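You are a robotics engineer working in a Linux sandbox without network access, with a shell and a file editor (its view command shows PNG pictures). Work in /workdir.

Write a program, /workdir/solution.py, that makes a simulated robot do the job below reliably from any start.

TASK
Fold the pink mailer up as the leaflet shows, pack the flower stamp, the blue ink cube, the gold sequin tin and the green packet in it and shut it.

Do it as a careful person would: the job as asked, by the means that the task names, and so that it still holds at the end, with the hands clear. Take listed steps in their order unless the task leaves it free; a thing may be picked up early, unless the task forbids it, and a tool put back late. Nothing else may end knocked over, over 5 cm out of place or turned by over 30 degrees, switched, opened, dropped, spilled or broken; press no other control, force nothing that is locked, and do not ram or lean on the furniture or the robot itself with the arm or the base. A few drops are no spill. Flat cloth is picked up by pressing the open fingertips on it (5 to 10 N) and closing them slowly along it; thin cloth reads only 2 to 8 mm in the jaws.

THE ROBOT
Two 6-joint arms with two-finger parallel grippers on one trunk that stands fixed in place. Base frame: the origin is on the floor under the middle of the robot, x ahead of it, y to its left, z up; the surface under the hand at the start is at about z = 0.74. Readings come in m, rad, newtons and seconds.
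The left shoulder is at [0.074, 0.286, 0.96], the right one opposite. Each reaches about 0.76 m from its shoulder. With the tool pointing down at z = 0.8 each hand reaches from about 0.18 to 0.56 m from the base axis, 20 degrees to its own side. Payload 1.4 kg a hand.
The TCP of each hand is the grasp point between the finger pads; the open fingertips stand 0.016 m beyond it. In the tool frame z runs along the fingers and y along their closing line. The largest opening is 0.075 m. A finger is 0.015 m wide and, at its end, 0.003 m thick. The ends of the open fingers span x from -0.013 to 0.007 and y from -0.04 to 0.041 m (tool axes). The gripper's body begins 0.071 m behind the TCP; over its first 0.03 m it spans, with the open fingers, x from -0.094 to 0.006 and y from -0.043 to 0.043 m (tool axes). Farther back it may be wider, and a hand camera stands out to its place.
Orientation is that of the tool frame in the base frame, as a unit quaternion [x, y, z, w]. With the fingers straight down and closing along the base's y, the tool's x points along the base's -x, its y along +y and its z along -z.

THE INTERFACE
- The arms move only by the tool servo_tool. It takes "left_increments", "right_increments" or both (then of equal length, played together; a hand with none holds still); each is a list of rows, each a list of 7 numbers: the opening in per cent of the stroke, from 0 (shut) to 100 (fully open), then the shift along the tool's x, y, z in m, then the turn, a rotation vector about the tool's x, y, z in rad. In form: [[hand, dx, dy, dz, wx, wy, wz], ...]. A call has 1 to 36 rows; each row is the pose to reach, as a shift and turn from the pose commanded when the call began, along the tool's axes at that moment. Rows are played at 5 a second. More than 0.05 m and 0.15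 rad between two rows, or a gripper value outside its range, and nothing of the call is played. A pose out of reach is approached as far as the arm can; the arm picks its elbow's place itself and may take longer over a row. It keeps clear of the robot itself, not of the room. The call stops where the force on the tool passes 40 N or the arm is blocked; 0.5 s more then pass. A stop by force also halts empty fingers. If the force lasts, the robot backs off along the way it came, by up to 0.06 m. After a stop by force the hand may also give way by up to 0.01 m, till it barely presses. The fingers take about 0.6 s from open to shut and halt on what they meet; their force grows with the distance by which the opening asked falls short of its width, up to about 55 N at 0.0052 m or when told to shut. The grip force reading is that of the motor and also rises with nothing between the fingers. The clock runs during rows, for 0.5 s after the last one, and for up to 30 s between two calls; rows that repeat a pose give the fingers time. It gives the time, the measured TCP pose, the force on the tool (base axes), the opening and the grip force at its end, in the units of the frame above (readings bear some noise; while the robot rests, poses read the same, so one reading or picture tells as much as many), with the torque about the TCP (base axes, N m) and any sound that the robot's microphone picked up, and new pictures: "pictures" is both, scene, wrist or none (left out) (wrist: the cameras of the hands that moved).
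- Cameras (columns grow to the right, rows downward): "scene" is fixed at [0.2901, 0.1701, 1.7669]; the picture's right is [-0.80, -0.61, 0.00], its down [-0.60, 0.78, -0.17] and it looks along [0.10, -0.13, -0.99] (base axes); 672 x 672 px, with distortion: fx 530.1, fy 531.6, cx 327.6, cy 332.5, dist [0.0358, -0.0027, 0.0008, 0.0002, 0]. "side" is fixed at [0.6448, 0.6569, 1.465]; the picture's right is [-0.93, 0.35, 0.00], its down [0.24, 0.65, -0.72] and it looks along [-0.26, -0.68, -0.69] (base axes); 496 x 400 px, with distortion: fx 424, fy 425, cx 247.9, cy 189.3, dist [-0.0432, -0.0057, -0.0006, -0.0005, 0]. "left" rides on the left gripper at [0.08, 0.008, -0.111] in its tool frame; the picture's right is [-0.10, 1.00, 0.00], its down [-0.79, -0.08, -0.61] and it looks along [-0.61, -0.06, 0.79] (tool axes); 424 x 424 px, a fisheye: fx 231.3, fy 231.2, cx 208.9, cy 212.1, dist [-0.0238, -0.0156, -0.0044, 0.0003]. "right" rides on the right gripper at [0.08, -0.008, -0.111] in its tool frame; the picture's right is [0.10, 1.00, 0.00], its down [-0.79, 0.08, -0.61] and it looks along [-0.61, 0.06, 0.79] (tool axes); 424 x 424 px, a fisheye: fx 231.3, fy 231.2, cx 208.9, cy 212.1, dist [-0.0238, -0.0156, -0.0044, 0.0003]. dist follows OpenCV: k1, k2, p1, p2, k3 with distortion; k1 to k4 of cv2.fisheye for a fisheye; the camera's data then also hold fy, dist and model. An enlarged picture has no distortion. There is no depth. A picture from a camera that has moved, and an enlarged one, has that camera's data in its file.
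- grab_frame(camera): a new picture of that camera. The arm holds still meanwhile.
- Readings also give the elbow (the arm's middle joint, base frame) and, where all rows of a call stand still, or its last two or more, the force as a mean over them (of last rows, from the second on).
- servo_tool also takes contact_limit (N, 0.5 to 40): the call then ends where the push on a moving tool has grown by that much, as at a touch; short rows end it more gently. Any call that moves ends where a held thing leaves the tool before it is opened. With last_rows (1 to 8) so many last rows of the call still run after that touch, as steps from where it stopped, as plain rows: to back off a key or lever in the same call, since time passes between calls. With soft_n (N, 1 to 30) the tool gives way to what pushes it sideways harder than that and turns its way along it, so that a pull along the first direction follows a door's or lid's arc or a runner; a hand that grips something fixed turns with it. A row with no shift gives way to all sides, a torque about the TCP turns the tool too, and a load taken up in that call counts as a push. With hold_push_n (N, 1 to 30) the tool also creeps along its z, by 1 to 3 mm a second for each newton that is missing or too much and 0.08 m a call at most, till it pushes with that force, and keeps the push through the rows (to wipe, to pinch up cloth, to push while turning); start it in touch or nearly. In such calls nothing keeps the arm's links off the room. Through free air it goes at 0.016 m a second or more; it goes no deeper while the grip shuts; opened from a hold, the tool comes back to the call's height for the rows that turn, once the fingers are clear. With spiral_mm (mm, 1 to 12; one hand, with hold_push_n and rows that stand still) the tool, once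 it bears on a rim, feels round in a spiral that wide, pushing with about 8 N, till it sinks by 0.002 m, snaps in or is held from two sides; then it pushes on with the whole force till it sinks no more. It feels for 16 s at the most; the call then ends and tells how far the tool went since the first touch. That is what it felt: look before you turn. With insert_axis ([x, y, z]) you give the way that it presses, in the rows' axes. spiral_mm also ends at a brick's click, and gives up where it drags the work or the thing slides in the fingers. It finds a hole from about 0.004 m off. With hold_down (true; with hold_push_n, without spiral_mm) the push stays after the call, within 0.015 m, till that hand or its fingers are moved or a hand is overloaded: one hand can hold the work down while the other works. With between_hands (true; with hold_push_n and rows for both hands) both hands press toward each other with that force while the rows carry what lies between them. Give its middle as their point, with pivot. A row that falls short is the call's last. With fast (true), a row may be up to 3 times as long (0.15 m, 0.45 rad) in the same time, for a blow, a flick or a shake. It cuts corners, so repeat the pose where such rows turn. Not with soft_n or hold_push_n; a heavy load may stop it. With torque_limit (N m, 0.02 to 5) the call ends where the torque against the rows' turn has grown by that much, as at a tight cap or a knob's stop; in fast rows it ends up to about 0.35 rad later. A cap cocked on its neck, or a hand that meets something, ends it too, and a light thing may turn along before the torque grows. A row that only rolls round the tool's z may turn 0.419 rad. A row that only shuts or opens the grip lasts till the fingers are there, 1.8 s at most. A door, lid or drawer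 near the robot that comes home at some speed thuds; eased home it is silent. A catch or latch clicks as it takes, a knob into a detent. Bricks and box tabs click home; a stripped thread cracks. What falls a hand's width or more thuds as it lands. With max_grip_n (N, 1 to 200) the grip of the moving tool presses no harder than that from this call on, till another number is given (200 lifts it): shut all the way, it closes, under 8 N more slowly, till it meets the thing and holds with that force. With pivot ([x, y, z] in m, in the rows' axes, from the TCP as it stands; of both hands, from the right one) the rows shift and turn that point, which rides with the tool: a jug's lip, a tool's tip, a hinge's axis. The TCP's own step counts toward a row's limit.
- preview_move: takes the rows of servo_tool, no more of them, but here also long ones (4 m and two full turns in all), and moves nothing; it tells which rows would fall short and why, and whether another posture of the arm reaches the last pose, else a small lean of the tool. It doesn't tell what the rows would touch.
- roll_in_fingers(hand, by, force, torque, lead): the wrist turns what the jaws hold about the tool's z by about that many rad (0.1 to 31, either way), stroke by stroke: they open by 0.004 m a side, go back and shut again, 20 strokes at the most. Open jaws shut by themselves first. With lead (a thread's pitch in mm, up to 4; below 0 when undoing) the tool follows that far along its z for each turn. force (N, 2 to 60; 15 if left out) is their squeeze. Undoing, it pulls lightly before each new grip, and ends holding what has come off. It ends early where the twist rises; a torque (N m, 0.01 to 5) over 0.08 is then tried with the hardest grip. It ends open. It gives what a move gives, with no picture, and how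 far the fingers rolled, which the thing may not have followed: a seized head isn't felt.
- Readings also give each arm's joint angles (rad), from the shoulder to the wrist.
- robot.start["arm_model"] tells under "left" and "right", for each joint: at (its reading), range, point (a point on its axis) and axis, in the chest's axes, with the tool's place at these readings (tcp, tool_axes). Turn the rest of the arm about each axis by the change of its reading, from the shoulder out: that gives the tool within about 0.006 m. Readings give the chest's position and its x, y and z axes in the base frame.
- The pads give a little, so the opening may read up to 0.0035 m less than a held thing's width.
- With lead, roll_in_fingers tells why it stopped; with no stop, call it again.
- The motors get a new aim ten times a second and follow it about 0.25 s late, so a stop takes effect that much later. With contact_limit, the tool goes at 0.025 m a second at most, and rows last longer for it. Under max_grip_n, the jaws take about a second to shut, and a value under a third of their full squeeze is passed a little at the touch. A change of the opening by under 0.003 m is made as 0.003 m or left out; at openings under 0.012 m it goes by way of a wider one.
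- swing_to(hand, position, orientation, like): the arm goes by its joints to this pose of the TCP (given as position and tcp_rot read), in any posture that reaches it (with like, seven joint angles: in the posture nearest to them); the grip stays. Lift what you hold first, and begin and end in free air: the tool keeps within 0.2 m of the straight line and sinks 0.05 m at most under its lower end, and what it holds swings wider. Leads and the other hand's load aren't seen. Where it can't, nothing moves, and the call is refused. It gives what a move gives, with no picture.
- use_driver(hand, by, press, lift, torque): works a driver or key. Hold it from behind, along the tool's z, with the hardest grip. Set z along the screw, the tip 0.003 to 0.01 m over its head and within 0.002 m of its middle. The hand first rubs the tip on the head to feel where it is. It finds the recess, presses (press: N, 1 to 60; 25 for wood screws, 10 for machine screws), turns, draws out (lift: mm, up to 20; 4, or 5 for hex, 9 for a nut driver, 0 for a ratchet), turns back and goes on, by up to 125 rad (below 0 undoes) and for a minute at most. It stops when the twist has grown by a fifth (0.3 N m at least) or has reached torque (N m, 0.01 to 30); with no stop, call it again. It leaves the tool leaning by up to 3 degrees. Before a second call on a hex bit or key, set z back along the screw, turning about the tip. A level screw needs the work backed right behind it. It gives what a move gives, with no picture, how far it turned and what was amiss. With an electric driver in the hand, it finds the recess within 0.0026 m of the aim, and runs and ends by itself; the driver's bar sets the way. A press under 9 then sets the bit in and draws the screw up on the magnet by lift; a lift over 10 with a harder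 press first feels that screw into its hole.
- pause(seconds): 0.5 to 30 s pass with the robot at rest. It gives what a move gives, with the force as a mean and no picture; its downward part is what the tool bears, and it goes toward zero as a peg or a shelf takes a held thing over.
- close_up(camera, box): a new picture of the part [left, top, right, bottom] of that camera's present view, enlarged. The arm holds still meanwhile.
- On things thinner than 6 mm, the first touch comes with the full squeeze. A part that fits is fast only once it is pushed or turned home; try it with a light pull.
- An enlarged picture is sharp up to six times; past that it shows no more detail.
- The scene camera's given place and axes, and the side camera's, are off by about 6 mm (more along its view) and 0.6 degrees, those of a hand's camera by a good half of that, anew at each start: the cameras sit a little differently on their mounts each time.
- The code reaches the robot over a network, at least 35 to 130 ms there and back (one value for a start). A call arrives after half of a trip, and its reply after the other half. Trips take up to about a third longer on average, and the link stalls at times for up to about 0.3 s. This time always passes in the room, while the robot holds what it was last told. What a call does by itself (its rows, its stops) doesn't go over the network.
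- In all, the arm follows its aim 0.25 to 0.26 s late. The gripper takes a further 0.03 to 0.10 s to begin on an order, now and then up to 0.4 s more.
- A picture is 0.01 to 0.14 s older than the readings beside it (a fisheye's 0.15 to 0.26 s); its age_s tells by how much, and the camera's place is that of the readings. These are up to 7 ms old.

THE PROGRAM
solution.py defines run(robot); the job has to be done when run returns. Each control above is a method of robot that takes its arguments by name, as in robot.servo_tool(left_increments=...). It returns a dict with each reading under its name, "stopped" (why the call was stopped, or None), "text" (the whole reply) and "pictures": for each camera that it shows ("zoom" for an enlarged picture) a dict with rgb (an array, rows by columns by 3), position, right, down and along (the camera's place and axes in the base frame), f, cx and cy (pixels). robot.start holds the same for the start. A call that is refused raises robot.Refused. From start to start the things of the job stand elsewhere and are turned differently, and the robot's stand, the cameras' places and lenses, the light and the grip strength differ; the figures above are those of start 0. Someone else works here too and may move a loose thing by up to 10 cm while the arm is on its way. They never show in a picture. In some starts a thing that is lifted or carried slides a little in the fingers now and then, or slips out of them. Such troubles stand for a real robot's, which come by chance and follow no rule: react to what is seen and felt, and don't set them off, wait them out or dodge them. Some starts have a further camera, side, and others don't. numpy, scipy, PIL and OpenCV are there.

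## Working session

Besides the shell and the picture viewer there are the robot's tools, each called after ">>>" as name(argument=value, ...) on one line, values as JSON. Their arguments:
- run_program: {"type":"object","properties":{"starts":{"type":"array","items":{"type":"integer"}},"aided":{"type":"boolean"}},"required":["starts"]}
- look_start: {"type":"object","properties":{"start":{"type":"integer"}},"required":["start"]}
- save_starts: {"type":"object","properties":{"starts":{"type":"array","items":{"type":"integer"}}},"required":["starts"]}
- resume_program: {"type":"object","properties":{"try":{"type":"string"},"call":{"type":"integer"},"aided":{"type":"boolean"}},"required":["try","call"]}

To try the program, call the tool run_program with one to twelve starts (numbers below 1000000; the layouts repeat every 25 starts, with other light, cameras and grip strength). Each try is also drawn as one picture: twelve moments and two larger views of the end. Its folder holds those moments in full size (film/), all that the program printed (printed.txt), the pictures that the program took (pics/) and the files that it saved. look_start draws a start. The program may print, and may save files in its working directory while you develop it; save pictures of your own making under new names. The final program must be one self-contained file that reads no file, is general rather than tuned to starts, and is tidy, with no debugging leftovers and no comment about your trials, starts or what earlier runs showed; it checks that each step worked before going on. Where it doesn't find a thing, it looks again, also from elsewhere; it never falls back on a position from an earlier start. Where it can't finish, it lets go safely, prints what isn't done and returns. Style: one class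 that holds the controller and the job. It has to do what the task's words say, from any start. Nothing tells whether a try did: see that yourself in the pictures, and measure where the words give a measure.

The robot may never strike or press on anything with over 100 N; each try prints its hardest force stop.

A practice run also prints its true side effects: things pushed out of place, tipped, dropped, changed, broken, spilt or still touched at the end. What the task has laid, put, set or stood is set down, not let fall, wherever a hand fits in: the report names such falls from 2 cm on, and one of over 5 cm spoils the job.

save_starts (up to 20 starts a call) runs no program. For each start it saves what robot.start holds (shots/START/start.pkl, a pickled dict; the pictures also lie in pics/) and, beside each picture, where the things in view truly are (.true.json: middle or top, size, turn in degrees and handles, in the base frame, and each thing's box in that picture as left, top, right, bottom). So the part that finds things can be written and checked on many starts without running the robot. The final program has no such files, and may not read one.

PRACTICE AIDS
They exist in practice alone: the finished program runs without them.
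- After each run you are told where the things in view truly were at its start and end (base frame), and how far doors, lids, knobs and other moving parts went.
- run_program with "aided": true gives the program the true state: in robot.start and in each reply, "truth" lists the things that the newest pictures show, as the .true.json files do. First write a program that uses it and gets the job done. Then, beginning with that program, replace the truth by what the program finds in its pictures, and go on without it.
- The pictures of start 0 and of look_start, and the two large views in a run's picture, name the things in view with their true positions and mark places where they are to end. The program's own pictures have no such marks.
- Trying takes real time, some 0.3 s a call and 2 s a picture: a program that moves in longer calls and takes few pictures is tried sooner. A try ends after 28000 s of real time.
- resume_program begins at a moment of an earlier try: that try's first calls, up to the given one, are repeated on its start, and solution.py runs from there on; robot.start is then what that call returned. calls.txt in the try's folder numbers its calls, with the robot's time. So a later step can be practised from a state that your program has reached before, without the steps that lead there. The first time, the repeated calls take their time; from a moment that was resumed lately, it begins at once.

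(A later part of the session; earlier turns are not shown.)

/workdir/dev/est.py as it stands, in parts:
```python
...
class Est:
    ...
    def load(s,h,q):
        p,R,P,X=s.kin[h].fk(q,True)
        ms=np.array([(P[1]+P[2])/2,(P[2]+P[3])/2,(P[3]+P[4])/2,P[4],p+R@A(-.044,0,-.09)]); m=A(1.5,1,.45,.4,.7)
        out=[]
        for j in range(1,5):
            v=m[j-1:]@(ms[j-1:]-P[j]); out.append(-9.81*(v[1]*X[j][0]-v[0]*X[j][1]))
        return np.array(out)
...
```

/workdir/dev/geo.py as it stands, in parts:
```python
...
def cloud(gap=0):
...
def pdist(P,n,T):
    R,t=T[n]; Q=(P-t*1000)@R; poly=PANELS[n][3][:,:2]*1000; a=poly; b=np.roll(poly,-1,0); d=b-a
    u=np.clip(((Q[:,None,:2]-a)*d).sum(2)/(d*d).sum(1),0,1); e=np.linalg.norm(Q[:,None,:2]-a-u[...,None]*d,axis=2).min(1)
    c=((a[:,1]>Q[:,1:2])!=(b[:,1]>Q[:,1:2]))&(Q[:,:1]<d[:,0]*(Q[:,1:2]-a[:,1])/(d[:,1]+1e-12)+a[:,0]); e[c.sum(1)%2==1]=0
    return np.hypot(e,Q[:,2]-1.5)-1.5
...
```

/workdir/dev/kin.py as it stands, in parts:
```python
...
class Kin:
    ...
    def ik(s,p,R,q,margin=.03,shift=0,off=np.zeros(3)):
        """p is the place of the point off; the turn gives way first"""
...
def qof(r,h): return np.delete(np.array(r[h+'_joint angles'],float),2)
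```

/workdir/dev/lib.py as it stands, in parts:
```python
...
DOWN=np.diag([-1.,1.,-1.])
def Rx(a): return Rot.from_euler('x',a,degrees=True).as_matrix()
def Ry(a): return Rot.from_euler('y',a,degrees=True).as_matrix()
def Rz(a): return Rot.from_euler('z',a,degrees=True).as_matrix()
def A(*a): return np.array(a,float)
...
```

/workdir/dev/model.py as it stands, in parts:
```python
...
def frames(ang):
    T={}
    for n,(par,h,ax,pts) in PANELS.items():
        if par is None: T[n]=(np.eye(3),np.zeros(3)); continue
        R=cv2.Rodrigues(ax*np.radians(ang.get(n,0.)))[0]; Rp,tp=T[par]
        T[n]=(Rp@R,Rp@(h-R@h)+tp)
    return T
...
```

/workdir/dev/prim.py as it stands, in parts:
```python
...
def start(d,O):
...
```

```bash
cd /workdir; ls runs | tail -15; ls runs/059_start12 runs/059_start12/pics; cat runs/059_start12/printed.txt | cut -c1-220; cat dev/e39.py dev/e43.py dev/e37.py dev/e18.py; cat dev/geo.py dev/dry.py dev/util.py last.sh
```

```text
050_start12
051_start12
052_start12
053_start12
054_start12
055_start12
056_start12
057_start12
058_start12
059_start12
060_start12
061_start12
062_start12
063_start12
064_start12
runs/059_start12:
calls.txt
film
film.png
pics
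printed.txt
solution.py
states.pkl

runs/059_start12/pics:
148_left.json
148_left.png
148_right.json
148_right.png
148_scene.json
148_scene.png
149_right.json
149_right.png
150_right.json
150_right.png
150_scene.json
150_scene.png
151_right.json
151_right.png
151_scene.json
151_scene.png
155_left.json
155_left.png
155_scene.json
155_scene.png
156_right.json
156_right.png
157_left.json
157_left.png
158_right.json
158_right.png
159_right.json
159_right.png
159_scene.json
159_scene.png
160_right.json
160_right.png
161_right.json
161_right.png
162_right.json
162_right.png
163_right.json
163_right.png
164_right.json
164_right.png
164_scene.json
164_scene.png
165_right.json
165_right.png
165_scene.json
165_scene.png
   look [(424, 280), (510, 408), (456, 289)] [0.4138 0.1189 0.74  ] 6.26
#114 t=274.0 r tip=[ 138.6 -101.   103.3] err=[-1.7  1.  -2.8] rot=0.2 F=[ 3.7  0.8 -0.3] gap=0.0
   ang: front=80.4* back=59.7* lid=0.4 fearR=96.1* bearR=87.6 outerR=0.3* topR=-0.2* innerR=0.3* wingR=0.9 | [0.411, 0.127, 0.741] 8.0 0
#115 t=276.0 r tip=[  67.6 -102.3  127.2] err=[ 1.1 -0.3 -4.3] rot=0.1 F=[ 2.4  1.1 -0.1] gap=0.0
   ang: front=80.4* back=59.7* lid=0.4 fearR=96.1* bearR=87.6 outerR=0.3* topR=-0.2* innerR=0.3* wingR=1.4 | [0.389, 0.134, 0.741] 0.0 0
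#116 t=278.0 r tip=[ 115.7 -186.5  118.9] err=[ 0.9 -1.5 -1.2] rot=0.3 F=[-4.1  0.3 -0. ] gap=0.0
   ang: front=80.4* back=59.7* lid=0.4* fearR=96.1* bearR=87.6 outerR=0.3* topR=-0.2 innerR=0.3 wingR=1.4 | [0.389, 0.134, 0.741] 0.0 0
#117 t=280.6 l tip=[-67.4  52.3  31.8] err=[-0.5  2.3 -0.2] rot=0.3 F=[-1.1  0.5  0.3] gap=45.1
#118 t=283.8 l tip=[-61.9  52.1  32.4] err=[0.7 2.1 0.5] rot=0.3 F=[-0.7 -0.3  0.8] gap=2.5
   ang: front=90.2 back=76.0 lid=0.4* fearR=95.9 bearR=87.6* outerR=0.3* topR=-0.2* innerR=0.3* wingR=1.4 | [0.388, 0.135, 0.742] 1.0 0
#119 t=286.8 r tip=[  -9.1 -253.5    9.4] err=[-1.1  1.5 -2.6] rot=0.2 F=[-0.3  0.   0.6] gap=0.0
#120 t=288.0 l tip=[-61.7  57.3  37.3] err=[ 0.9  3.1 -0.4] rot=0.8 F=[-1.4 -1.2  2.7] gap=2.5
   ang: front=90.1 back=75.8 lid=0.4* fearR=95.9* bearR=87.6* outerR=0.0 topR=-0.2 innerR=0.3 wingR=1.4* | [0.388, 0.136, 0.753] 1.0 6
#121 t=289.6 r tip=[  -8.3 -212.6    6.8] err=[-0.3  1.4 -2.2] rot=0.3 F=[-0.1 -1.3  1.5] gap=0.0
#122 t=291.4 l tip=[-64.1  53.1  31.5] err=[-1.5  3.1 -0.5] rot=0.2 F=[ 1.9 -0.4  9.4] gap=2.5
   ang: front=89.4 back=75.8* lid=0.4* fearR=95.9 bearR=87.6 outerR=6.9 topR=3.8 innerR=3.4 wingR=1.4* | [0.388, 0.136, 0.742] 1.0 0
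#123 t=294.0 r tip=[  -8.  -174.9   82.6] err=[-0.  -1.1 -5.5] rot=0.9 F=[ 1.1 -0.5 -0.5] gap=0.0
   ang: front=89.4 back=75.8* lid=0.4* fearR=95.9 bearR=87.6 outerR=38.8 topR=9.8 innerR=8.9 wingR=1.4* | [0.387, 0.136, 0.742] 1.0 0
#124 t=296.6 r tip=[  -7.7 -104.   111.8] err=[ 0.3 -1.8 -3.7] rot=0.4 F=[-1.1 -2.9  0.9] gap=0.0
   ang: front=89.4 back=75.8* lid=0.4* fearR=95.9 bearR=87.6 outerR=81.9 topR=6.9 innerR=6.2 wingR=1.3 | [0.387, 0.136, 0.742] 1.0 0
#125 t=298.4 r tip=[ -5.8 -80.8  92.4] err=[2.2 3.  1.7] rot=1.3 F=[-1.  -1.1  3.2] gap=47.0
   ang: front=89.4 back=75.8* lid=0.4* fearR=95.9 bearR=93.1 outerR=90.6 topR=33.3 innerR=13.7 wingR=1.3 | [0.387, 0.136, 0.741] 1.0 0
#126 t=299.9 r tip=[ -5.4 -74.4  62.1] err=[2.6 7.4 2. ] rot=1.8 F=[-2.  -1.3  3. ] gap=69.7
   ang: front=89.4 back=75.8* lid=0.4* fearR=96.0 bearR=99.5 outerR=90.5 topR=63.5 innerR=22.8 wingR=1.3 | [0.387, 0.136, 0.741] 1.0 0
#127 t=301.8 r tip=[ -3.6 -73.9  36.6] err=[4.4 5.3 1.6] rot=1.5 F=[-0.1 -0.1  2.7] gap=46.5
   ang: front=89.4 back=76.4 lid=0.4* fearR=96.0 bearR=92.8 outerR=90.2 topR=42.2 innerR=88.6 wingR=1.3* | [0.387, 0.136, 0.741] 1.0 0
#128 t=303.5 r tip=[ -3.1 -83.3  30. ] err=[4.9 5.9 7.5] rot=1.6 F=[-2.6 -1.6 17.5] gap=24.9
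   ang: front=89.3 back=77.1 lid=0.4* fearR=93.3 bearR=89.5 outerR=89.8 topR=38.8 innerR=116.1 wingR=1.3* | [0.388, 0.136, 0.741] 1.0 0
#129 t=305.5 r tip=[ -2.  -89.8  29.9] err=[6.1 5.  5.9] rot=2.0 F=[-1.  -0.8  8.1] gap=14.0
   ang: front=89.3 back=78.7 lid=0.4* fearR=89.6 bearR=89.6 outerR=90.0 topR=50.9 innerR=119.3 wingR=1.3* | [0.388, 0.136, 0.741] 1.0 0
35.7
#130 t=307.5 r tip=[ -8.9 -95.3  96.9] err=[-0.9 -0.5 -3.1] rot=0.4 F=[ 0.   0.3 -0.3] gap=29.7
   ang: front=89.5 back=78.7* lid=0.4* fearR=90.2 bearR=87.9 outerR=50.7 topR=30.6 innerR=65.2 wingR=1.3 | [0.386, 0.134, 0.742] 0.0 0
def run(robot):
    d=Bot(robot,('056_start12',113)); O='front back lid wingR fearR bearR outerR topR innerR'; h='right'
    fix(d); see(d,('left','right','scene'))
    d.off[h]=A(0,0,.016); M=mir(h,Rx(-55)@Ry(-10))
    def w(a,y=102,b=5): return W(d,mp(h,polar(A(61.5,y,1.5),X,a,130,b)[0]),M,0)
    d.go(right=[w(60,185,20),w(60,102,16)],pictures='wrist'); d.angles(O)
    d.go(right=[w(a) for a in(65,75,85,90)],step=.012,pictures='both'); d.angles(O)
    d.go(right=[w(80),w(68),w(68,185)],pictures='both'); d.angles(O)
    fix(d)
    tilt=grab_front(d,'left',O)
    rise(d,h,O,tilt); roll(d,h,O); d.save()
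def run(robot):
    d=Bot(robot,('055_start12',79)); O='front back wingL fearL bearL fearR bearR'; h='left'
    see(d,('left','right','scene'))
    grab_front(d,'right',O); fix(d)
    ear(d,h,1,O); ear(d,h,-1,O,wall=86); fix(d)
    tilt=grab_front(d,'left',O,wall=86); drop_front(d,'right'); d.angles(O); fix(d)
    h='right'
    ear(d,h,1,O); ear(d,h,-1,O,wall=86); fix(d)
    O='front back fearL bearL fearR bearR outerR topR innerR'
    under(d,h,O,tilt)
    drop_front(d,'left'); d.angles(O); fix(d)
    press_ears(d,'left',O)
    d.save()
def run(robot):
    d=Bot(robot,('052_start12',60)); O='front back lid wingL outerL outerR'; P0=12; M=Rx(-50)@Ry(-P0); G=A(196,87.4,1.5)+Rx(38)@A(0,28,0)
    def lid(b,F=0):
        wing=np.interp(b,(10,90),(38,2)); T=Ry(-b)@Rx(wing-38)
        return W(d,A(61.5,0,3)+Ry(-b)@(A(0,87.4,0)+Rx(wing-38)@(G-A(61.5,87.4,1.5))),T@M@Ry(np.interp(b,(5,90),(0,P0+52))),None,Ry(-b)@UP*F)
    d.go(left=[lid(142,2)],pictures='both',hold=1); d.angles(O); d.call('pause',seconds=8); d.zoom('side' if 'side' in d.pics else 'scene',d.at(60,0,30),.1); d.angles(O)
    d.go(left=[lid(b) for b in range(130,79,-10)],step=.02,pictures='wrist'); d.angles(O)
    d.go(left=[W(d,g=50)],hold=2,max_grip_n=200)
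    p,R=d.aim('left'); d.go(left=[(p-R[:,2]*.05,)],pictures='both'); d.angles(O)
    front(d,O); ears(d,'front back wingL wingR fearL bearL fearR bearR'); d.save()
def run(robot):
    d=Bot(robot,('022_start12',18)); O='front back lid wingL'; h='left'
    X,Y=A(1,0,0),A(0,1,0)
    one(d,h,(-100,60,70),M=Rz(-90),g=55)
    hold(d,'right',(150,-50))
    H=A(-61.5,35,1.5)
    strut(d,h,H,-X,62.8,Ry(-9)@Rz(-90),11,60,O)
    scoop(d,h,H,-X,62.8,Ry(-15)@Rz(-90),d.tang()['front'],105,O,N=6)
    H=A(192,87.4,1.5)
    ML=first(d,h,[(192,144,-3),(192,90,60)],[Rx(-9)@Ry(-p) for p in range(0,50,4)])
    one(d,h,(-80,60,110),(150,150,90),M=Rz(-45))
    strut(d,h,H,Y,53.1,ML,9,60,O)
    ML=first(d,h,[(192,144,-3),(192,90,60),(192,50,10)],[Rx(-28)@Ry(-p) for p in range(0,50,4)])
    scoop(d,h,H,Y,53.1,ML,d.tang()['wingL'],175,O,wait=3)
    d.save()
exec(open('/workdir/dev/util.py').read())
X,Y,UP=np.eye(3)
def cloud(gap=0):
    P=[];L=[]
    for s in np.r_[np.arange(0,54,3.),np.arange(54,88,5.)]:
        x0=np.interp(s,(0,12,29,54,87),(-4.9,-16,-26.6,-92,-92)); t=np.interp(s,(0,27,46,87),(2.9,7.7,15.6,20))
        for x in np.linspace(x0,6,max(2,int((6-x0)/4))):
            for y in(0,t/2,t):
                for sg in(1,-1): P.append((x,sg*(gap/2+y),-s)); L.append(('tip' if s<30 else 'fin')+('+' if sg>0 else '-'))
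    for s in np.arange(87,200,8.):
        for k in((1,.8,.6,.4,.2) if s==87 else (1,)):
            for a in np.linspace(0,6.28,50): P.append((-44+50*k*np.cos(a),43*k*np.sin(a),-s)); L.append('body')
    for x in np.arange(6,100,6.):
        for y in(-21,-10,0,10,21):
            for s in(112,127,142): P.append((x,y,-s)); L.append('cam')
    return np.array(P),np.array(L)
def pdist(P,n,T):
    R,t=T[n]; Q=(P-t*1000)@R; poly=PANELS[n][3][:,:2]*1000; a=poly; b=np.roll(poly,-1,0); d=b-a
    u=np.clip(((Q[:,None,:2]-a)*d).sum(2)/(d*d).sum(1),0,1); e=np.linalg.norm(Q[:,None,:2]-a-u[...,None]*d,axis=2).min(1)
    c=((a[:,1]>Q[:,1:2])!=(b[:,1]>Q[:,1:2]))&(Q[:,:1]<d[:,0]*(Q[:,1:2]-a[:,1])/(d[:,1]+1e-12)+a[:,0]); e[c.sum(1)%2==1]=0
    return np.hypot(e,Q[:,2]-1.5)-1.5
def clear(p,M,gap,ang,lim=15,skip=()):
    P,L=cloud(gap); P=P@(M@DOWN).T+p; T=frames(ang); out=[]
    for n in PANELS:
        if n in skip: continue
        d=pdist(P,n,T); k=d.argmin()
        if d[k]<lim: out.append(f'{n}:{d[k]:.0f}({L[k]})')
    k=P[:,2].argmin()
    if P[k,2]<lim: out.append(f'table:{P[k,2]:.0f}({L[k]})')
    return ' '.join(out)
def view(items,ang,f='/workdir/v/a.png',views=((0,2),(1,2),(0,1)),k=1.5):
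    T=frames(ang); ims=[]
    for i,j in views:
        im=np.full((520,520,3),255,np.uint8); o=A(260,420 if j==2 else 260)
        px=lambda Q:np.round(o+Q[:,[i,j]]*A(k,-k)).astype(np.int32)
        for p,M,gap in items:
            P,L=cloud(gap); P=P@(M@DOWN).T+p
            for q,l in zip(px(P),L): cv2.circle(im,tuple(map(int,q)),1,{'b':(150,150,150),'c':(0,150,0)}.get(l[0],(0,0,200) if l[-1]=='+' else (0,160,200)),-1)
        for n,pp in PANELS.items():
            R,t=T[n]; cv2.polylines(im,[px((pp[3]@R.T+t)*1000)],True,(220,0,100),1,cv2.LINE_AA)
        ims.append(im)
    show(ims,3,f)
"""dry run: IK only"""
import sys,io,os
os.chdir('/tmp')
src=open('/workdir/solution.py').read(); exec(src)
class Fake:
    start={}
    def __getattr__(s,n): return lambda **k: dict(stopped=None,text='',pictures={'zoom':None})
def _move(s,left=None,right=None,**k):
    for h,w in(('left',left),('right',right)):
        if w:
            p,R,g=w[-1]; s.cmd[h]=(p,R); s.r[h+'_position']=p; s.r[h+'_tcp_rot']=Rot.from_matrix(R).as_quat(); s.r[h+'_joint angles']=np.insert(s.q[h],2,0)
    s.n+=1; s.last=dict(stopped=None,text=''); return s.last
_init=Dev.__init__
def init(s,robot,state=None):
    with open(f'/workdir/runs/{state[0]}/states.pkl','rb') as f: robot.start=pickle.load(f)['r']
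    _init(s,robot,state)
Dev.__init__=init; Dev.move=_move; Dev.save=lambda s:None; Dev.angles=lambda *a,**k:None; Dev.zoom=lambda *a,**k:None
import collections
Dev.tang=lambda s:collections.defaultdict(lambda:60.)
fix=lambda d:None
see=lambda *a,**k:None
look=lambda *a,**k:None
Bot.tell=lambda s,h: print(s.n,h,np.round(laim(s,h)),np.round(s.q[h],2)) if len(sys.argv)>1 else None
run(Fake()); print('dry ok')
exec(open('/workdir/dev/lib.py').read()); exec(open('/workdir/dev/model.py').read())
from PIL import Image
import glob
def load(f):
    p=json.load(open(f[:-4]+'.json')); p={k:(np.array(v) if isinstance(v,list) else v) for k,v in p.items()}
    p['rgb']=np.array(Image.open(f).convert('RGB')); return p
def show(ims,cols,f='/workdir/v/a.png'):
    h=max(i.shape[0] for i in ims); w=max(i.shape[1] for i in ims); W=np.zeros((h*((len(ims)-1)//cols+1),w*cols,3),np.uint8)
    for k,i in enumerate(ims): W[k//cols*h:k//cols*h+i.shape[0],k%cols*w:k%cols*w+i.shape[1]]=i
    Image.fromarray(W).save(f)
exec(open('/workdir/dev/kin.py').read())
exec(open('/workdir/dev/est.py').read())
#!/bin/bash
cd /workdir; R=$(ls -d runs/* | tail -1); echo $R; n=${1:-30}; head -$n $R/printed.txt | cut -c1-130
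Z=$(ls $R/pics/*zoom*.png 2>/dev/null | tail -${2:-6}); [ -n "$Z" ] && python3 mo.py 3 420 $Z
```

View /workdir/start0/pics/000_scene.png

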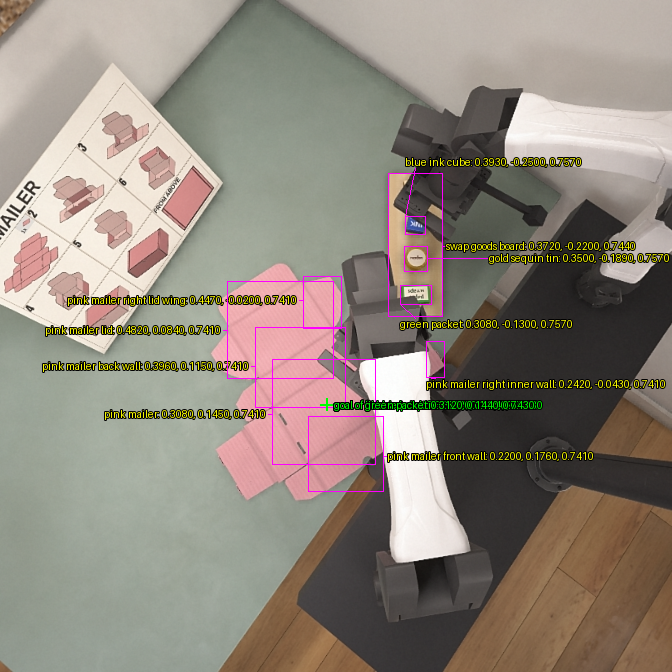

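```bash
cd /workdir; cat runs/064_start12/printed.txt | cut -c1-200; cat runs/063_start12/printed.txt | cut -c1-200 | head -70
```

```text
#61 t=135.2 l tip=[ 55.  119.5 134.8] err=[ 3.9  7.3 -3. ] rot=2.2 F=[0.1 3.5 0.7] gap=2.8
   ang: front=32.5* back=41.6* lid=1.9 fearL=0.0* bearL=-0.3 wingL=-24.6 fearR=0.9 bearR=-0.7 | [0.406, 0.117, 0.747] 6.0 3
   gave way 2.6
#62 t=137.6 l tip=[101.9 120.8 124.1] err=[-5.5  5.4 -5.2] rot=2.4 F=[-3.5  1.2 -0.9] gap=2.8
   ang: front=32.5* back=41.6* lid=2.4 fearL=0.0* bearL=-0.3 wingL=3.1 fearR=0.9 bearR=1.1 | [0.407, 0.117, 0.746] 6.0 2
#63 t=139.0 l tip=[106.1 117.3 125.8] err=[-1.4  1.9 -3.5] rot=0.7 F=[-0.7 -0.  -0.1] gap=37.8
   gave way 5.9
#64 t=140.0 l tip=[113.  156.3 153.4] err=[-1.2  1.  -5.3] rot=0.3 F=[2.7 1.6 0.3] gap=37.8
   ang: front=32.5* back=62.8* lid=1.0 fearL=0.0* bearL=-0.3 wingL=3.0 fearR=0.9 bearR=1.1 | [0.407, 0.117, 0.742] 6.0 0
#65 t=143.0 l tip=[115.2 180.2  47.4] err=[-2.   0.2 -4.7] rot=0.2 F=[ 3.3  1.4 -0.6] gap=0.0
#66 t=145.4 l tip=[120.9  74.9  46.4] err=[ 3.6  4.9 -5.7] rot=1.1 F=[2.4 5.  0.4] gap=0.0
   ang: front=32.5* back=41.0 lid=-0.4 fearL=0.0* bearL=-0.3 wingL=45.0 fearR=0.9 bearR=2.7 | [0.408, 0.117, 0.75] 5.0 4
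#67 t=147.6 l tip=[59.6 53.  51.3] err=[  2.6   5.5 -10.4] rot=2.5 F=[ 0.9 -1.4 -0.4] gap=0.0
   ang: front=32.5* back=91.2 lid=0.6 fearL=0.0* bearL=-0.3 wingL=30.5 fearR=0.9 bearR=0.5 | [0.397, 0.107, 0.746] 7.0 2
#68 t=149.3 l tip=[21.2 39.3 35.2] err=[-1.4 -0.7 -4.3] rot=0.5 F=[4.1 0.4 2.8] gap=0.0
   ang: front=32.5* back=135.5 lid=0.6 fearL=0.0* bearL=-1.1 wingL=30.4 fearR=0.9* bearR=-1.0 | [0.397, 0.107, 0.742] 7.0 0
#69 t=150.3 l tip=[21.6 38.4 33.6] err=[ 0.9 -1.6 -3.8] rot=0.9 F=[ 5.6 -0.7  3.8] gap=0.0
   ang: front=32.5* back=136.5 lid=0.6 fearL=0.0* bearL=-2.2 wingL=30.4 fearR=0.9* bearR=-2.2 | [0.397, 0.107, 0.742] 7.0 0
#70 t=151.3 l tip=[22.2 38.3 31.9] err=[ 3.3 -1.7 -3.3] rot=1.3 F=[3.  1.1 4.1] gap=0.0
   ang: front=32.5* back=136.8 lid=0.6 fearL=0.0* bearL=-3.1 wingL=30.4 fearR=0.9* bearR=-3.1 | [0.397, 0.107, 0.742] 7.0 0
#71 t=152.3 l tip=[23.2 37.8 30. ] err=[ 6.  -2.3 -3. ] rot=1.5 F=[3.3 0.8 4. ] gap=0.0
   ang: front=32.5* back=137.4 lid=0.6 fearL=0.0* bearL=-3.9 wingL=30.4 fearR=0.9* bearR=-3.9 | [0.397, 0.107, 0.741] 7.0 0
#72 t=153.3 l tip=[24.5 37.3 28.2] err=[ 9.  -2.7 -2.4] rot=2.4 F=[ 4.5 -0.3  4.2] gap=0.0
   ang: front=32.5* back=138.1 lid=0.6 fearL=0.0* bearL=-4.8 wingL=30.4 fearR=0.9* bearR=-4.8 | [0.397, 0.107, 0.741] 7.0 0
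#73 t=154.3 l tip=[26.6 36.8 26. ] err=[12.5 -3.2 -2.2] rot=3.1 F=[4.9 0.3 5.3] gap=0.0
   ang: front=32.5* back=138.4 lid=0.6 fearL=0.0* bearL=-5.5 wingL=30.4 fearR=0.9* bearR=-5.5 | [0.397, 0.107, 0.741] 7.0 0
#74 t=155.2 l tip=[27.8 36.4 24.2] err=[15.  -3.6 -1.4] rot=3.4 F=[ 5.5 -0.5  5.5] gap=0.0
   ang: front=32.5* back=138.5 lid=0.6 fearL=0.0* bearL=-5.8 wingL=30.4 fearR=0.9* bearR=-5.8 | [0.397, 0.107, 0.741] 7.0 0
#75 t=156.2 l tip=[30.1 36.3 21.7] err=[18.5 -3.7 -1.3] rot=4.4 F=[ 5.5 -0.4  5.7] gap=0.0
   ang: front=32.5* back=138.6 lid=0.6 fearL=0.0* bearL=-6.1 wingL=30.4 fearR=0.9* bearR=-6.1 | [0.396, 0.107, 0.741] 7.0 0
#76 t=157.2 l tip=[31.2 35.5 20.6] err=[20.7 -4.5  0.3] rot=4.8 F=[5.4 1.  6.3] gap=0.0
   ang: front=32.5* back=138.6 lid=0.6 fearL=0.0* bearL=-6.2 wingL=30.4 fearR=0.9* bearR=-6.2 | [0.396, 0.107, 0.741] 8.0 0
#77 t=158.2 l tip=[33.3 35.2 18.7] err=[23.7 -4.8  1. ] rot=5.4 F=[4.9 0.6 6.7] gap=0.0
   ang: front=32.5* back=138.5 lid=0.6 fearL=0.0* bearL=-6.2 wingL=30.4 fearR=0.9* bearR=-6.2 | [0.396, 0.107, 0.741] 8.0 0
#79 t=169.3 l tip=[ 94.1 179.5  63.2] err=[-2.5 -0.5 -2.3] rot=0.2 F=[-1.1 -1.   0.8] gap=0.0
   ang: front=32.5* back=138.4* lid=0.6* fearL=0.0* bearL=-1.2 wingL=30.4 fearR=0.8 bearR=-1.2 | [0.396, 0.107, 0.742] 8.0 0
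#80 t=171.7 r tip=[  -4.8 -214.4   89.9] err=[-2.  -2.3 -3.1] rot=0.5 F=[-0.1 -0.2 -1.2] gap=75.0
#81 t=176.7 l tip=[-60.8 148.4 137.2] err=[-0.8 -1.6 -2.8] rot=0.5 F=[ 0.3 -0.6  0.5] gap=30.2
#81 t=176.7 r tip=[ 10.1 -99.9 106.3] err=[ 0.1  0.1 -3.7] rot=0.2 F=[-0.7 -0.2  0.2] gap=7.3
   look [(435, 312), (381, 242), (410, 248)] [0.3962 0.1085 0.74  ] 7.28
   posture right 0
#82 t=178.6 r tip=[ 14.3 -41.6   8.7] err=[ 0.3  0.4 -2.3] rot=0.2 F=[-1.7  0.1  0.3] gap=7.3
#83 t=180.1 r tip=[ 11.7 -42.7   0.2] err=[-2.3 -0.7 -2.8] rot=0.4 F=[-0.5 -2.  17.6] gap=7.6
#84 t=181.1 r tip=[  8.5 -44.7  -2.9] err=[-5.4 -2.6 -6. ] rot=0.8 F=[ 0.5 -2.  21.8] gap=7.6
#85 t=181.9 r tip=[  7.3 -45.2  -4.6] err=[-6.7 -3.2 -7.6] rot=0.9 F=[ 0.4 -3.3 24.2] gap=7.6
#86 t=184.3 l tip=[-128.8   46.2   18.9] err=[-0.4 -1.8 -2.8] rot=0.4 F=[ 1.  -0.   0.9] gap=30.2
#87 t=185.4 l tip=[-115.2   47.7   18.1] err=[-2.8 -0.4 -3.6] rot=0.5 F=[-2.3  0.2  0.3] gap=30.5
#88 t=187.6 l tip=[-65.2  48.4  56.2] err=[-2.2  0.4 -2.3] rot=0.4 F=[-4.2  1.5 -0.2] gap=30.5
   ang: front=85.7 back=77.9 lid=0.5 fearL=-0.0 bearL=-1.2* wingL=30.4* fearR=0.8 bearR=-1.2 | [0.396, 0.109, 0.741] 8.0 0
#89 t=189.6 l tip=[-22.8  48.4  39.7] err=[-0.4  0.4 -2.1] rot=0.3 F=[-3.1  1.9  4.6] gap=30.5
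   ang: front=136.1 back=77.9 lid=0.5* fearL=-2.8 bearL=-1.2 wingL=30.4 fearR=-2.8 bearR=-1.2 | [0.396, 0.109, 0.741] 8.0 0
#90 t=190.6 l tip=[-20.7  48.6  37. ] err=[-0.8  0.6 -1.9] rot=0.4 F=[-4.2  1.9  8.1] gap=30.5
   ang: front=139.7 back=77.9 lid=0.5* fearL=-9.6 bearL=-1.2 wingL=30.4 fearR=-9.6 bearR=-1.2 | [0.396, 0.109, 0.741] 8.0 0
#91 t=191.5 l tip=[-19.   48.5  34.9] err=[-0.9  0.5 -1.8] rot=0.2 F=[-4.6  2.6  9.8] gap=30.5
   ang: front=142.5 back=77.9 lid=0.5* fearL=-16.3 bearL=-1.2 wingL=30.4 fearR=-16.3 bearR=-1.2 | [0.396, 0.109, 0.741] 8.0 0
#92 t=192.5 l tip=[-18.   48.3  32.8] err=[-1.5  0.3 -1.6] rot=0.3 F=[-3.9  2.5  9.9] gap=30.5
   ang: front=145.1 back=77.9 lid=0.5* fearL=-22.9 bearL=-1.2 wingL=30.4* fearR=-22.9 bearR=-1.2 | [0.396, 0.109, 0.741] 8.0 0
#93 t=193.5 l tip=[-17.1  48.7  30.9] err=[-2.1  0.7 -1.1] rot=0.4 F=[-4.9  3.4 13.2] gap=30.2
   ang: front=147.4 back=77.9 lid=0.5* fearL=-28.4 bearL=-1.2 wingL=30.4* fearR=-28.4 bearR=-1.2 | [0.396, 0.109, 0.741] 8.0 0
#95 t=204.3 l tip=[-116.3   48.3   70.7] err=[-2.7  0.3 -3.1] rot=0.2 F=[-0.3 -0.9  0.8] gap=30.2
   ang: front=83.4 back=77.9 lid=0.5 fearL=-15.3 bearL=-1.2* wingL=30.4* fearR=-15.3 bearR=-1.2 | [0.396, 0.109, 0.741] 8.0 0
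#96 t=206.7 r tip=[ 15.8 -39.4  90.1] err=[ 1.9  2.6 -2.9] rot=0.4 F=[-0.4  0.2 -1. ] gap=7.3
#97 t=208.7 l tip=[-58.7 191.3 127.4] err=[ 1.3  1.3 -2.6] rot=0.6 F=[-0.6 -0.5 -0.3] gap=30.2
#97 t=208.7 r tip=[ -38.7 -119.8  107. ] err=[ 1.3  0.2 -3. ] rot=0.3 F=[-0.2  0.  -0.7] gap=7.3
   ang: front=83.4* back=77.6* lid=0.5* fearL=-15.3 bearL=-1.2* wingL=30.3 fearR=-15.3 bearR=-1.2 | [0.396, 0.11, 0.741] 8.0 0
   look [(539, 365), (425, 292), (409, 317)] [0.4071 0.1175 0.74  ] 5.16
#80 t=183.4 r tip=[-65.4 -54.6  30.6] err=[ 1.8  0.4 -1.4] rot=0.3 F=[-0.4 -0.3  0.6] gap=40.3
#81 t=187.1 r tip=[-61.7 -53.3  29.9] err=[ 2.   1.7 -2.1] rot=0.1 F=[0.2 0.9 0.2] gap=2.5
#82 t=187.9 r tip=[-64.3 -54.3  27.3] err=[-0.5  0.7 -4.7] rot=0.1 F=[-1.1 -0.   7.1] gap=2.5
   ang: front=85.8 back=74.2 fearL=-1.2 bearL=-1.1* wingL=13.0* fearR=-1.2 bearR=0.6 | [0.407, 0.118, 0.742] 5.0 0
#83 t=192.7 l tip=[ 98.8 130.1  21.7] err=[ 0.2  2.7 -2.3] rot=0.2 F=[ 1.2  1.1 -0.8] gap=0.0
#84 t=195.9 l tip=[ 30.6 100.7  38.9] err=[ 3.2 -0.1 -3.5] rot=0.6 F=[ 1.3  1.7 -0.8] gap=0.0
   ang: front=85.9 back=82.6 fearL=-1.2 bearL=86.7 wingL=13.0 fearR=-1.2 bearR=0.6* | [0.407, 0.118, 0.741] 6.0 0
#85 t=197.9 l tip=[53.  59.8 39.2] err=[ 2.9 -0.8 -2. ] rot=0.8 F=[-0.3  1.5  0.7] gap=0.0
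   ang: front=85.8 back=61.2 fearL=-1.2 bearL=149.1 wingL=13.0 fearR=-1.2 bearR=0.6* | [0.407, 0.117, 0.741] 5.0 0
#87 t=206.7 l tip=[ 31.7 139.9 111. ] err=[-0.1 -0.6 -5. ] rot=0.6 F=[ 1.2 -0.3 -1.8] gap=0.0
   ang: front=85.7 back=61.2* fearL=-1.2 bearL=87.0 wingL=13.0 fearR=-1.2 bearR=0.6* | [0.407, 0.117, 0.741] 5.0 0
#88 t=211.5 l tip=[-96.8 123.8  28.5] err=[-0.9 -1.  -0.7] rot=0.2 F=[-0.  -0.4  0.7] gap=0.0
#89 t=213.7 l tip=[-23.   97.8  32.7] err=[-3.3 -1.  -1.8] rot=0.7 F=[-1.6  2.   1.3] gap=0.0
   ang: front=85.7 back=61.2* fearL=95.2 bearL=87.0 wingL=13.0* fearR=-1.2 bearR=0.6 | [0.41, 0.116, 0.741] 4.0 0
#90 t=215.4 l tip=[-43.5  58.5  28.9] err=[-5.3 -0.2 -4.3] rot=1.2 F=[ 1.3  1.1 -0.5] gap=0.0
   ang: front=85.6 back=61.8 fearL=162.8 bearL=87.0 wingL=13.0* fearR=-1.2 bearR=0.6* | [0.41, 0.116, 0.741] 4.0 0
#92 t=223.4 l tip=[-23.7 138.4 105.6] err=[ 0.  -0.2 -3.6] rot=0.3 F=[ 0.8 -0.7 -0.9] gap=0.0
   ang: front=85.6 back=61.8* fearL=95.5 bearL=87.0 wingL=13.1 fearR=-1.1 bearR=0.6* | [0.409, 0.116, 0.741] 4.0 0
#93 t=225.6 l tip=[-64.7  54.2  29. ] err=[-1.  -0.8 -3. ] rot=0.2 F=[-0.4 -0.1  1.7] gap=39.8
#94 t=228.4 l tip=[-63.9  55.5  28.5] err=[-0.1  0.5 -3.5] rot=0.3 F=[ 0.6  0.6 -0.3] gap=2.5
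#95 t=229.2 l tip=[-64.7  55.5  28. ] err=[-0.9  0.5 -4. ] rot=0.3 F=[-0.   0.8  8. ] gap=2.5
   ang: front=85.8 back=61.8* fearL=95.5 bearL=86.9 wingL=13.1* fearR=-1.1 bearR=0.6 | [0.409, 0.116, 0.742] 5.0 0
#96 t=232.2 r tip=[ -40.5 -150.7  127.4] err=[-0.5 -0.7 -2.6] rot=0.6 F=[-1.   0.3 -0.2] gap=33.3
   ang: front=85.9 back=61.8* fearL=95.5 bearL=86.9 wingL=13.1* fearR=-1.1 bearR=0.6* | [0.409, 0.116, 0.742] 5.0 0
#97 t=237.0 r tip=[ 103.6 -126.4   24.3] err=[1.4 1.  0.3] rot=0.4 F=[-2.2 -0.8 -0.3] gap=0.0
#98 t=240.2 r tip=[ 36.6 -99.7  46.2] err=[-0.3  1.1 -2.5] rot=0.2 F=[-0.5 -0.6 -1.1] gap=0.0
   ang: front=85.8 back=61.8* fearL=95.4 bearL=86.9 wingL=13.1* fearR=-1.1 bearR=86.1 | [0.409, 0.116, 0.742] 5.0 0
#99 t=242.1 r tip=[ 60.4 -59.4  42. ] err=[ 1.5  1.3 -0.7] rot=0.3 F=[-1.6 -2.4  0.9] gap=0.0
   ang: front=85.7 back=58.6 fearL=95.4 bearL=86.9 wingL=13.1* fearR=-1.1* bearR=153.6 | [0.409, 0.116, 0.741] 5.0 0
#101 t=250.9 r tip=[  39.8 -139.7  117.3] err=[-1.2  0.8 -4.2] rot=0.2 F=[ 0.7  0.  -1.6] gap=0.0
   ang: front=85.7 back=58.6* fearL=95.4 bearL=86.9 wingL=13.1* fearR=-1.1 bearR=89.8 | [0.409, 0.116, 0.742] 5.0 0
#102 t=255.7 r tip=[ -96.2 -123.7   26.6] err=[-0.2  1.1 -2.6] rot=0.3 F=[-1.4 -0.6  0.2] gap=0.0
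#103 t=257.9 r tip=[-23.7 -96.9  32.5] err=[-4.   1.9 -2. ] rot=0.8 F=[-2.7 -1.3 -0.3] gap=0.0
   ang: front=85.6 back=58.6* fearL=95.4 bearL=86.9 wingL=13.1* fearR=95.7 bearR=89.8 | [0.412, 0.118, 0.741] 7.0 0
#104 t=259.7 r tip=[-43.7 -59.1  30.1] err=[-5.4 -0.3 -3.1] rot=1.2 F=[ 1.2 -0.7 -0.6] gap=0.0
   ang: front=85.5 back=58.6* fearL=95.4 bearL=86.9 wingL=13.1* fearR=161.7 bearR=89.8 | [0.412, 0.118, 0.741] 6.0 0
#106 t=267.6 r tip=[ -24.8 -136.8  106.6] err=[-1.1  1.9 -2.6] rot=0.3 F=[ 1.3 -0.4 -1.2] gap=0.0
   ang: front=85.6 back=58.6* fearL=95.4 bearL=86.9 wingL=13.1* fearR=94.7 bearR=89.8 | [0.411, 0.118, 0.741] 6.0 0
#107 t=272.1 r tip=[  -7.2 -255.9    9.9] err=[ 0.8 -0.9 -2.1] rot=0.3 F=[-0.5  0.1  0.4] gap=0.0
#108 t=273.2 l tip=[-62.   59.4  33.2] err=[ 1.7  0.2 -3.8] rot=0.7 F=[-0.9 -0.4  0.1] gap=2.5
   ang: front=85.6 back=59.7 fearL=95.3 bearL=86.9 fearR=94.7* bearR=89.8* outerR=0.1 topR=-0.3 innerR=0.2 | [0.411, 0.118, 0.753] 6.0 6
#109 t=274.8 r tip=[  -7.6 -213.7    7.6] err=[ 0.5  0.3 -1.4] rot=0.2 F=[-1.1  0.7 -0.2] gap=0.0
#110 t=276.2 l tip=[-63.4  54.3  30.1] err=[ 0.3 -0.7 -1.9] rot=0.4 F=[-0.   0.6  0.2] gap=2.5
   ang: front=85.2 back=59.7* fearL=95.3 bearL=86.9 fearR=94.7 bearR=89.8 outerR=8.2 topR=4.1 innerR=3.5 | [0.411, 0.117, 0.742] 6.0 1
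#111 t=279.2 l tip=[-40.1 149.3 128.6] err=[-0.1 -0.7 -1.4] rot=0.4 F=[-0.1 -0.4 -0.1] gap=33.3
   ang: front=85.2* back=59.7* fearL=93.5 bearL=86.9 fearR=94.6 bearR=89.7 outerR=3.2 topR=2.5 innerR=2.4 | [0.41, 0.122, 0.749] 6.0 7
#112 t=281.2 l tip=[-1.2 94.5 73.2] err=[-1.2 -0.3 -2.8] rot=0.2 F=[-0.7 -0.1  0.8] gap=75.0
   ang: front=85.2* back=59.7* fearL=93.7 bearL=86.9 fearR=94.6 bearR=89.7* outerR=2.7 topR=2.1 innerR=2.1 | [0.411, 0.124, 0.749] 6.0 7
#113 t=283.4 l tip=[-0.5 95.1 58.9] err=[-0.5  0.3 -3.1] rot=0.2 F=[-1.2 -0.2  0.8] gap=33.6
   ang: front=85.2* back=59.7* fearL=95.9 bearL=87.0 fearR=94.6 bearR=89.7* outerR=3.0 topR=2.0 innerR=1.9 | [0.411, 0.125, 0.744] 6.0 1
#114 t=285.0 l tip=[-0.8 94.7 54.1] err=[-0.8 -0.1 -1.9] rot=0.2 F=[-0.4 -0.6  1.3] gap=15.7
   ang: front=80.3 back=59.7* fearL=96.0 bearL=87.0 fearR=94.6 bearR=89.7* outerR=2.7 topR=1.9 innerR=1.8 | [0.411, 0.127, 0.743] 6.0 1
#115 t=286.0 l tip=[-0.8 94.7 52.3] err=[-0.8 -0.1 -1.7] rot=0.2 F=[-0.4  0.5  0.4] gap=15.7
   ang: front=80.3 back=59.7* fearL=97.5 bearL=87.0 fearR=94.6 bearR=89.7* outerR=2.8 topR=1.9 innerR=1.8 | [0.411, 0.127, 0.743] 6.0 1
#116 t=286.9 l tip=[-0.5 94.8 50.9] err=[-0.4 -0.  -1.1] rot=0.2 F=[0.1 0.2 1. ] gap=15.7
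   ang: front=80.3 back=59.7* fearL=98.8 bearL=87.0 fearR=94.6 bearR=89.7* outerR=2.8 topR=1.9 innerR=1.8 | [0.411, 0.127, 0.743] 6.0 1
#117 t=287.9 l tip=[ 0.8 93.9 48.4] err=[ 0.8 -0.9 -1.6] rot=0.2 F=[-0.3 -0.7  1.7] gap=15.7
   ang: front=81.3 back=59.7* fearL=102.0 bearL=87.0 fearR=94.6 bearR=89.7* outerR=2.9 topR=1.9 innerR=1.8 | [0.411, 0.127, 0.743] 6.0 1
#118 t=288.9 l tip=[ 1.3 93.9 46.4] err=[ 1.3 -0.9 -1.6] rot=0.3 F=[0.3 0.2 1.6] gap=15.7
   ang: front=81.8 back=59.7* fearL=104.5 bearL=87.0 fearR=94.6 bearR=89.7* outerR=3.0 topR=1.9 innerR=1.8 | [0.411, 0.127, 0.743] 6.0 1
#119 t=289.9 l tip=[ 1.2 93.5 44.2] err=[ 1.2 -1.3 -1.8] rot=0.3 F=[-0.6  0.6  1.3] gap=15.7
   ang: front=82.1 back=59.7* fearL=107.7 bearL=87.0 fearR=94.6 bearR=89.7* outerR=3.2 topR=1.9 innerR=1.8 | [0.411, 0.127, 0.743] 6.0 1
```

```bash
cd /workdir; cat dev/probe.py; cat > /tmp/g1.py <<'E'
exec(open('/workdir/dev/geo.py').read())
st=pickle.load(open('/workdir/shots/12/start.pkl','rb')); e=Est(st); K=e.kin['left']; q0=qof(st,'left')
P0,L=cloud(0); far=P0[:,2]<-14; P0=P0[far]
import itertools
for th in (65,75,90,105,120,130,137,145,153):
    T=frames(dict(back=th,front=32,wingL=3)); a=np.radians(th); out=[]
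    for lean,pitch,yaw in itertools.product((0,15,30,45,55,65),(-10,0,10,20),(-30,-15,0,15)):
        M=Rz(yaw)@Rx(-lean)@Ry(-pitch); y=70
        p=A(61.5,y,1.5)+50*A(np.cos(a),0,np.sin(a))+7*A(np.sin(a),0,-np.cos(a))
        P=P0@(M@DOWN).T+p; n=A(np.sin(a),0,-np.cos(a))
        d=min(pdist(P,k,T).min() for k in('back','lid','wingL','bearL','tuck')); d=min(d,P[:,2].min()-3)
        if d<1: continue
        ok=[]
        for c in (A(.33,.12,.74),A(.40,.12,.74)):
            q,er,f=K.ik(c+p/1000,M@DOWN,q0,off=A(0,0,.016),margin=.08); ok.append(int(er<.001 and f<.5))
        if ok[0]: out.append((round(d),lean,pitch,yaw,ok[1]))
    print(th,sorted(out,reverse=True)[:14])
E
time python3 /tmp/g1.py
```

```text
import re
def prev(d,ways):
    args={}
    for h,w in ways.items():
        p0,R0=d.cmd[h]
        args[h+'_increments']=[[float(g),*map(float,R0.T@(p-R@A(0,0,.016)-p0)),*map(float,rvec(R0.T@R))] for p,R,g in w]
    return d.robot.preview_move(**args)['text']
def room(d,L,R,show=False):
    """L,R=(p mm, M, grip); clearance in mm along the line between"""
    pl,pr=d.at(*L[0]),d.at(*R[0]); u=(pl-pr)*A(1,1,0); u/=np.linalg.norm(u)
    Rl,Rr=d.ori(L[1]),d.ori(R[1]); far=pr+A(0,-.15,.05)
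    t=prev(d,{'left':[(d.cmd['left'][0],d.cmd['left'][1],L[2]),(pl,Rl,L[2]),(pl,Rl,L[2]),(pl,Rl,L[2])],'right':[(far,Rr,R[2]),(far,Rr,R[2]),(pr-u*.08,Rr,R[2]),(pr+u*.1,Rr,R[2])]})
    if show: print(t)
    m=re.findall(r'row (\d): ([^;]*); short by ([\d.]+) m',t)
    return [(int(a),b[-22:],round(100-1000*float(c))) for a,b,c in m]
65 []
75 []
90 [(5, 55, -10, -15, 0), (4, 45, 0, -30, 0), (3, 65, 0, -15, 0), (2, 65, -10, 0, 0), (2, 55, 10, -30, 0), (2, 55, 0, -15, 0), (2, 55, -10, 0, 1), (2, 45, -10, -15, 0), (1, 45, 10, -30, 1), (1, 45, 0, -15, 1)]
105 [(8, 55, 0, -30, 0), (8, 55, -10, -15, 0), (8, 45, -10, -15, 0), (8, 30, -10, -30, 0), (7, 45, 0, -30, 0), (6, 65, 10, -30, 0), (6, 30, -10, -15, 1), (6, 15, -10, -30, 1), (5, 55, 10, -30, 0), (5, 55, 0, -15, 1), (5, 45, 10, -30, 1), (4, 65, 0, -15, 0), (4, 45, 0, -15, 1), (4, 30, 0, -30, 1)]
120 [(13, 45, -10, -30, 0), (13, 30, -10, -30, 0), (11, 45, 0, -30, 0), (11, 30, -10, -15, 1), (11, 15, -10, -15, 1), (11, 15, -10, -30, 1), (10, 55, 0, -30, 0), (10, 45, -10, -15, 0), (10, 30, 0, -30, 1), (9, 55, -10, -15, 0), (8, 45, 10, -30, 1), (8, 30, 0, -15, 1), (8, 30, -10, 0, 1), (8, 15, 0, -15, 1)]
130 [(15, 30, -10, -30, 0), (14, 45, -10, -30, 0), (14, 15, -10, -15, 1), (14, 15, -10, -30, 1), (13, 30, 0, -30, 1), (13, 30, -10, -15, 1), (13, 0, -10, 0, 1), (12, 15, -10, 0, 1), (12, 0, -10, 15, 1), (12, 0, -10, -15, 1), (11, 45, 0, -30, 1), (11, 45, -10, -15, 0), (11, 15, 0, -15, 1), (11, 15, 0, -30, 1)]
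137 [(16, 30, -10, -30, 1), (15, 15, -10, -15, 1), (15, 15, -10, -30, 1), (15, 0, -10, 0, 1), (14, 45, -10, -30, 0), (14, 30, 0, -30, 1), (14, 30, -10, -15, 1), (14, 0, -10, 15, 1), (14, 0, -10, -15, 1), (13, 15, 0, -15, 1), (13, 15, 0, -30, 1), (13, 15, -10, 0, 1), (13, 0, -10, -30, 1), (12, 45, 0, -30, 1)]
145 [(17, 15, -10, -30, 1), (17, 0, -10, 0, 1), (16, 30, -10, -30, 1), (16, 15, -10, -15, 1), (16, 0, -10, 15, 1), (16, 0, -10, -15, 1), (15, 15, 0, -30, 1), (15, 15, -10, 0, 1), (15, 0, -10, -30, 1), (14, 45, -10, -30, 0), (14, 30, 0, -30, 1), (14, 30, -10, -15, 1), (14, 15, 0, -15, 1), (14, 15, -10, 15, 1)]
153 [(19, 15, -10, -30, 1), (18, 0, -10, 0, 1), (17, 30, -10, -30, 1), (17, 15, 0, -30, 1), (17, 15, -10, -15, 1), (17, 0, -10, 15, 1), (17, 0, -10, -15, 1), (17, 0, -10, -30, 1), (16, 15, 0, -15, 1), (16, 15, -10, 0, 1), (16, 0, 0, 15, 1), (16, 0, 0, 0, 1), (16, 0, 0, -15, 1), (15, 30, 0, -30, 1)]
real	0m10.066s
user	0m9.516s
sys	0m0.630s
```

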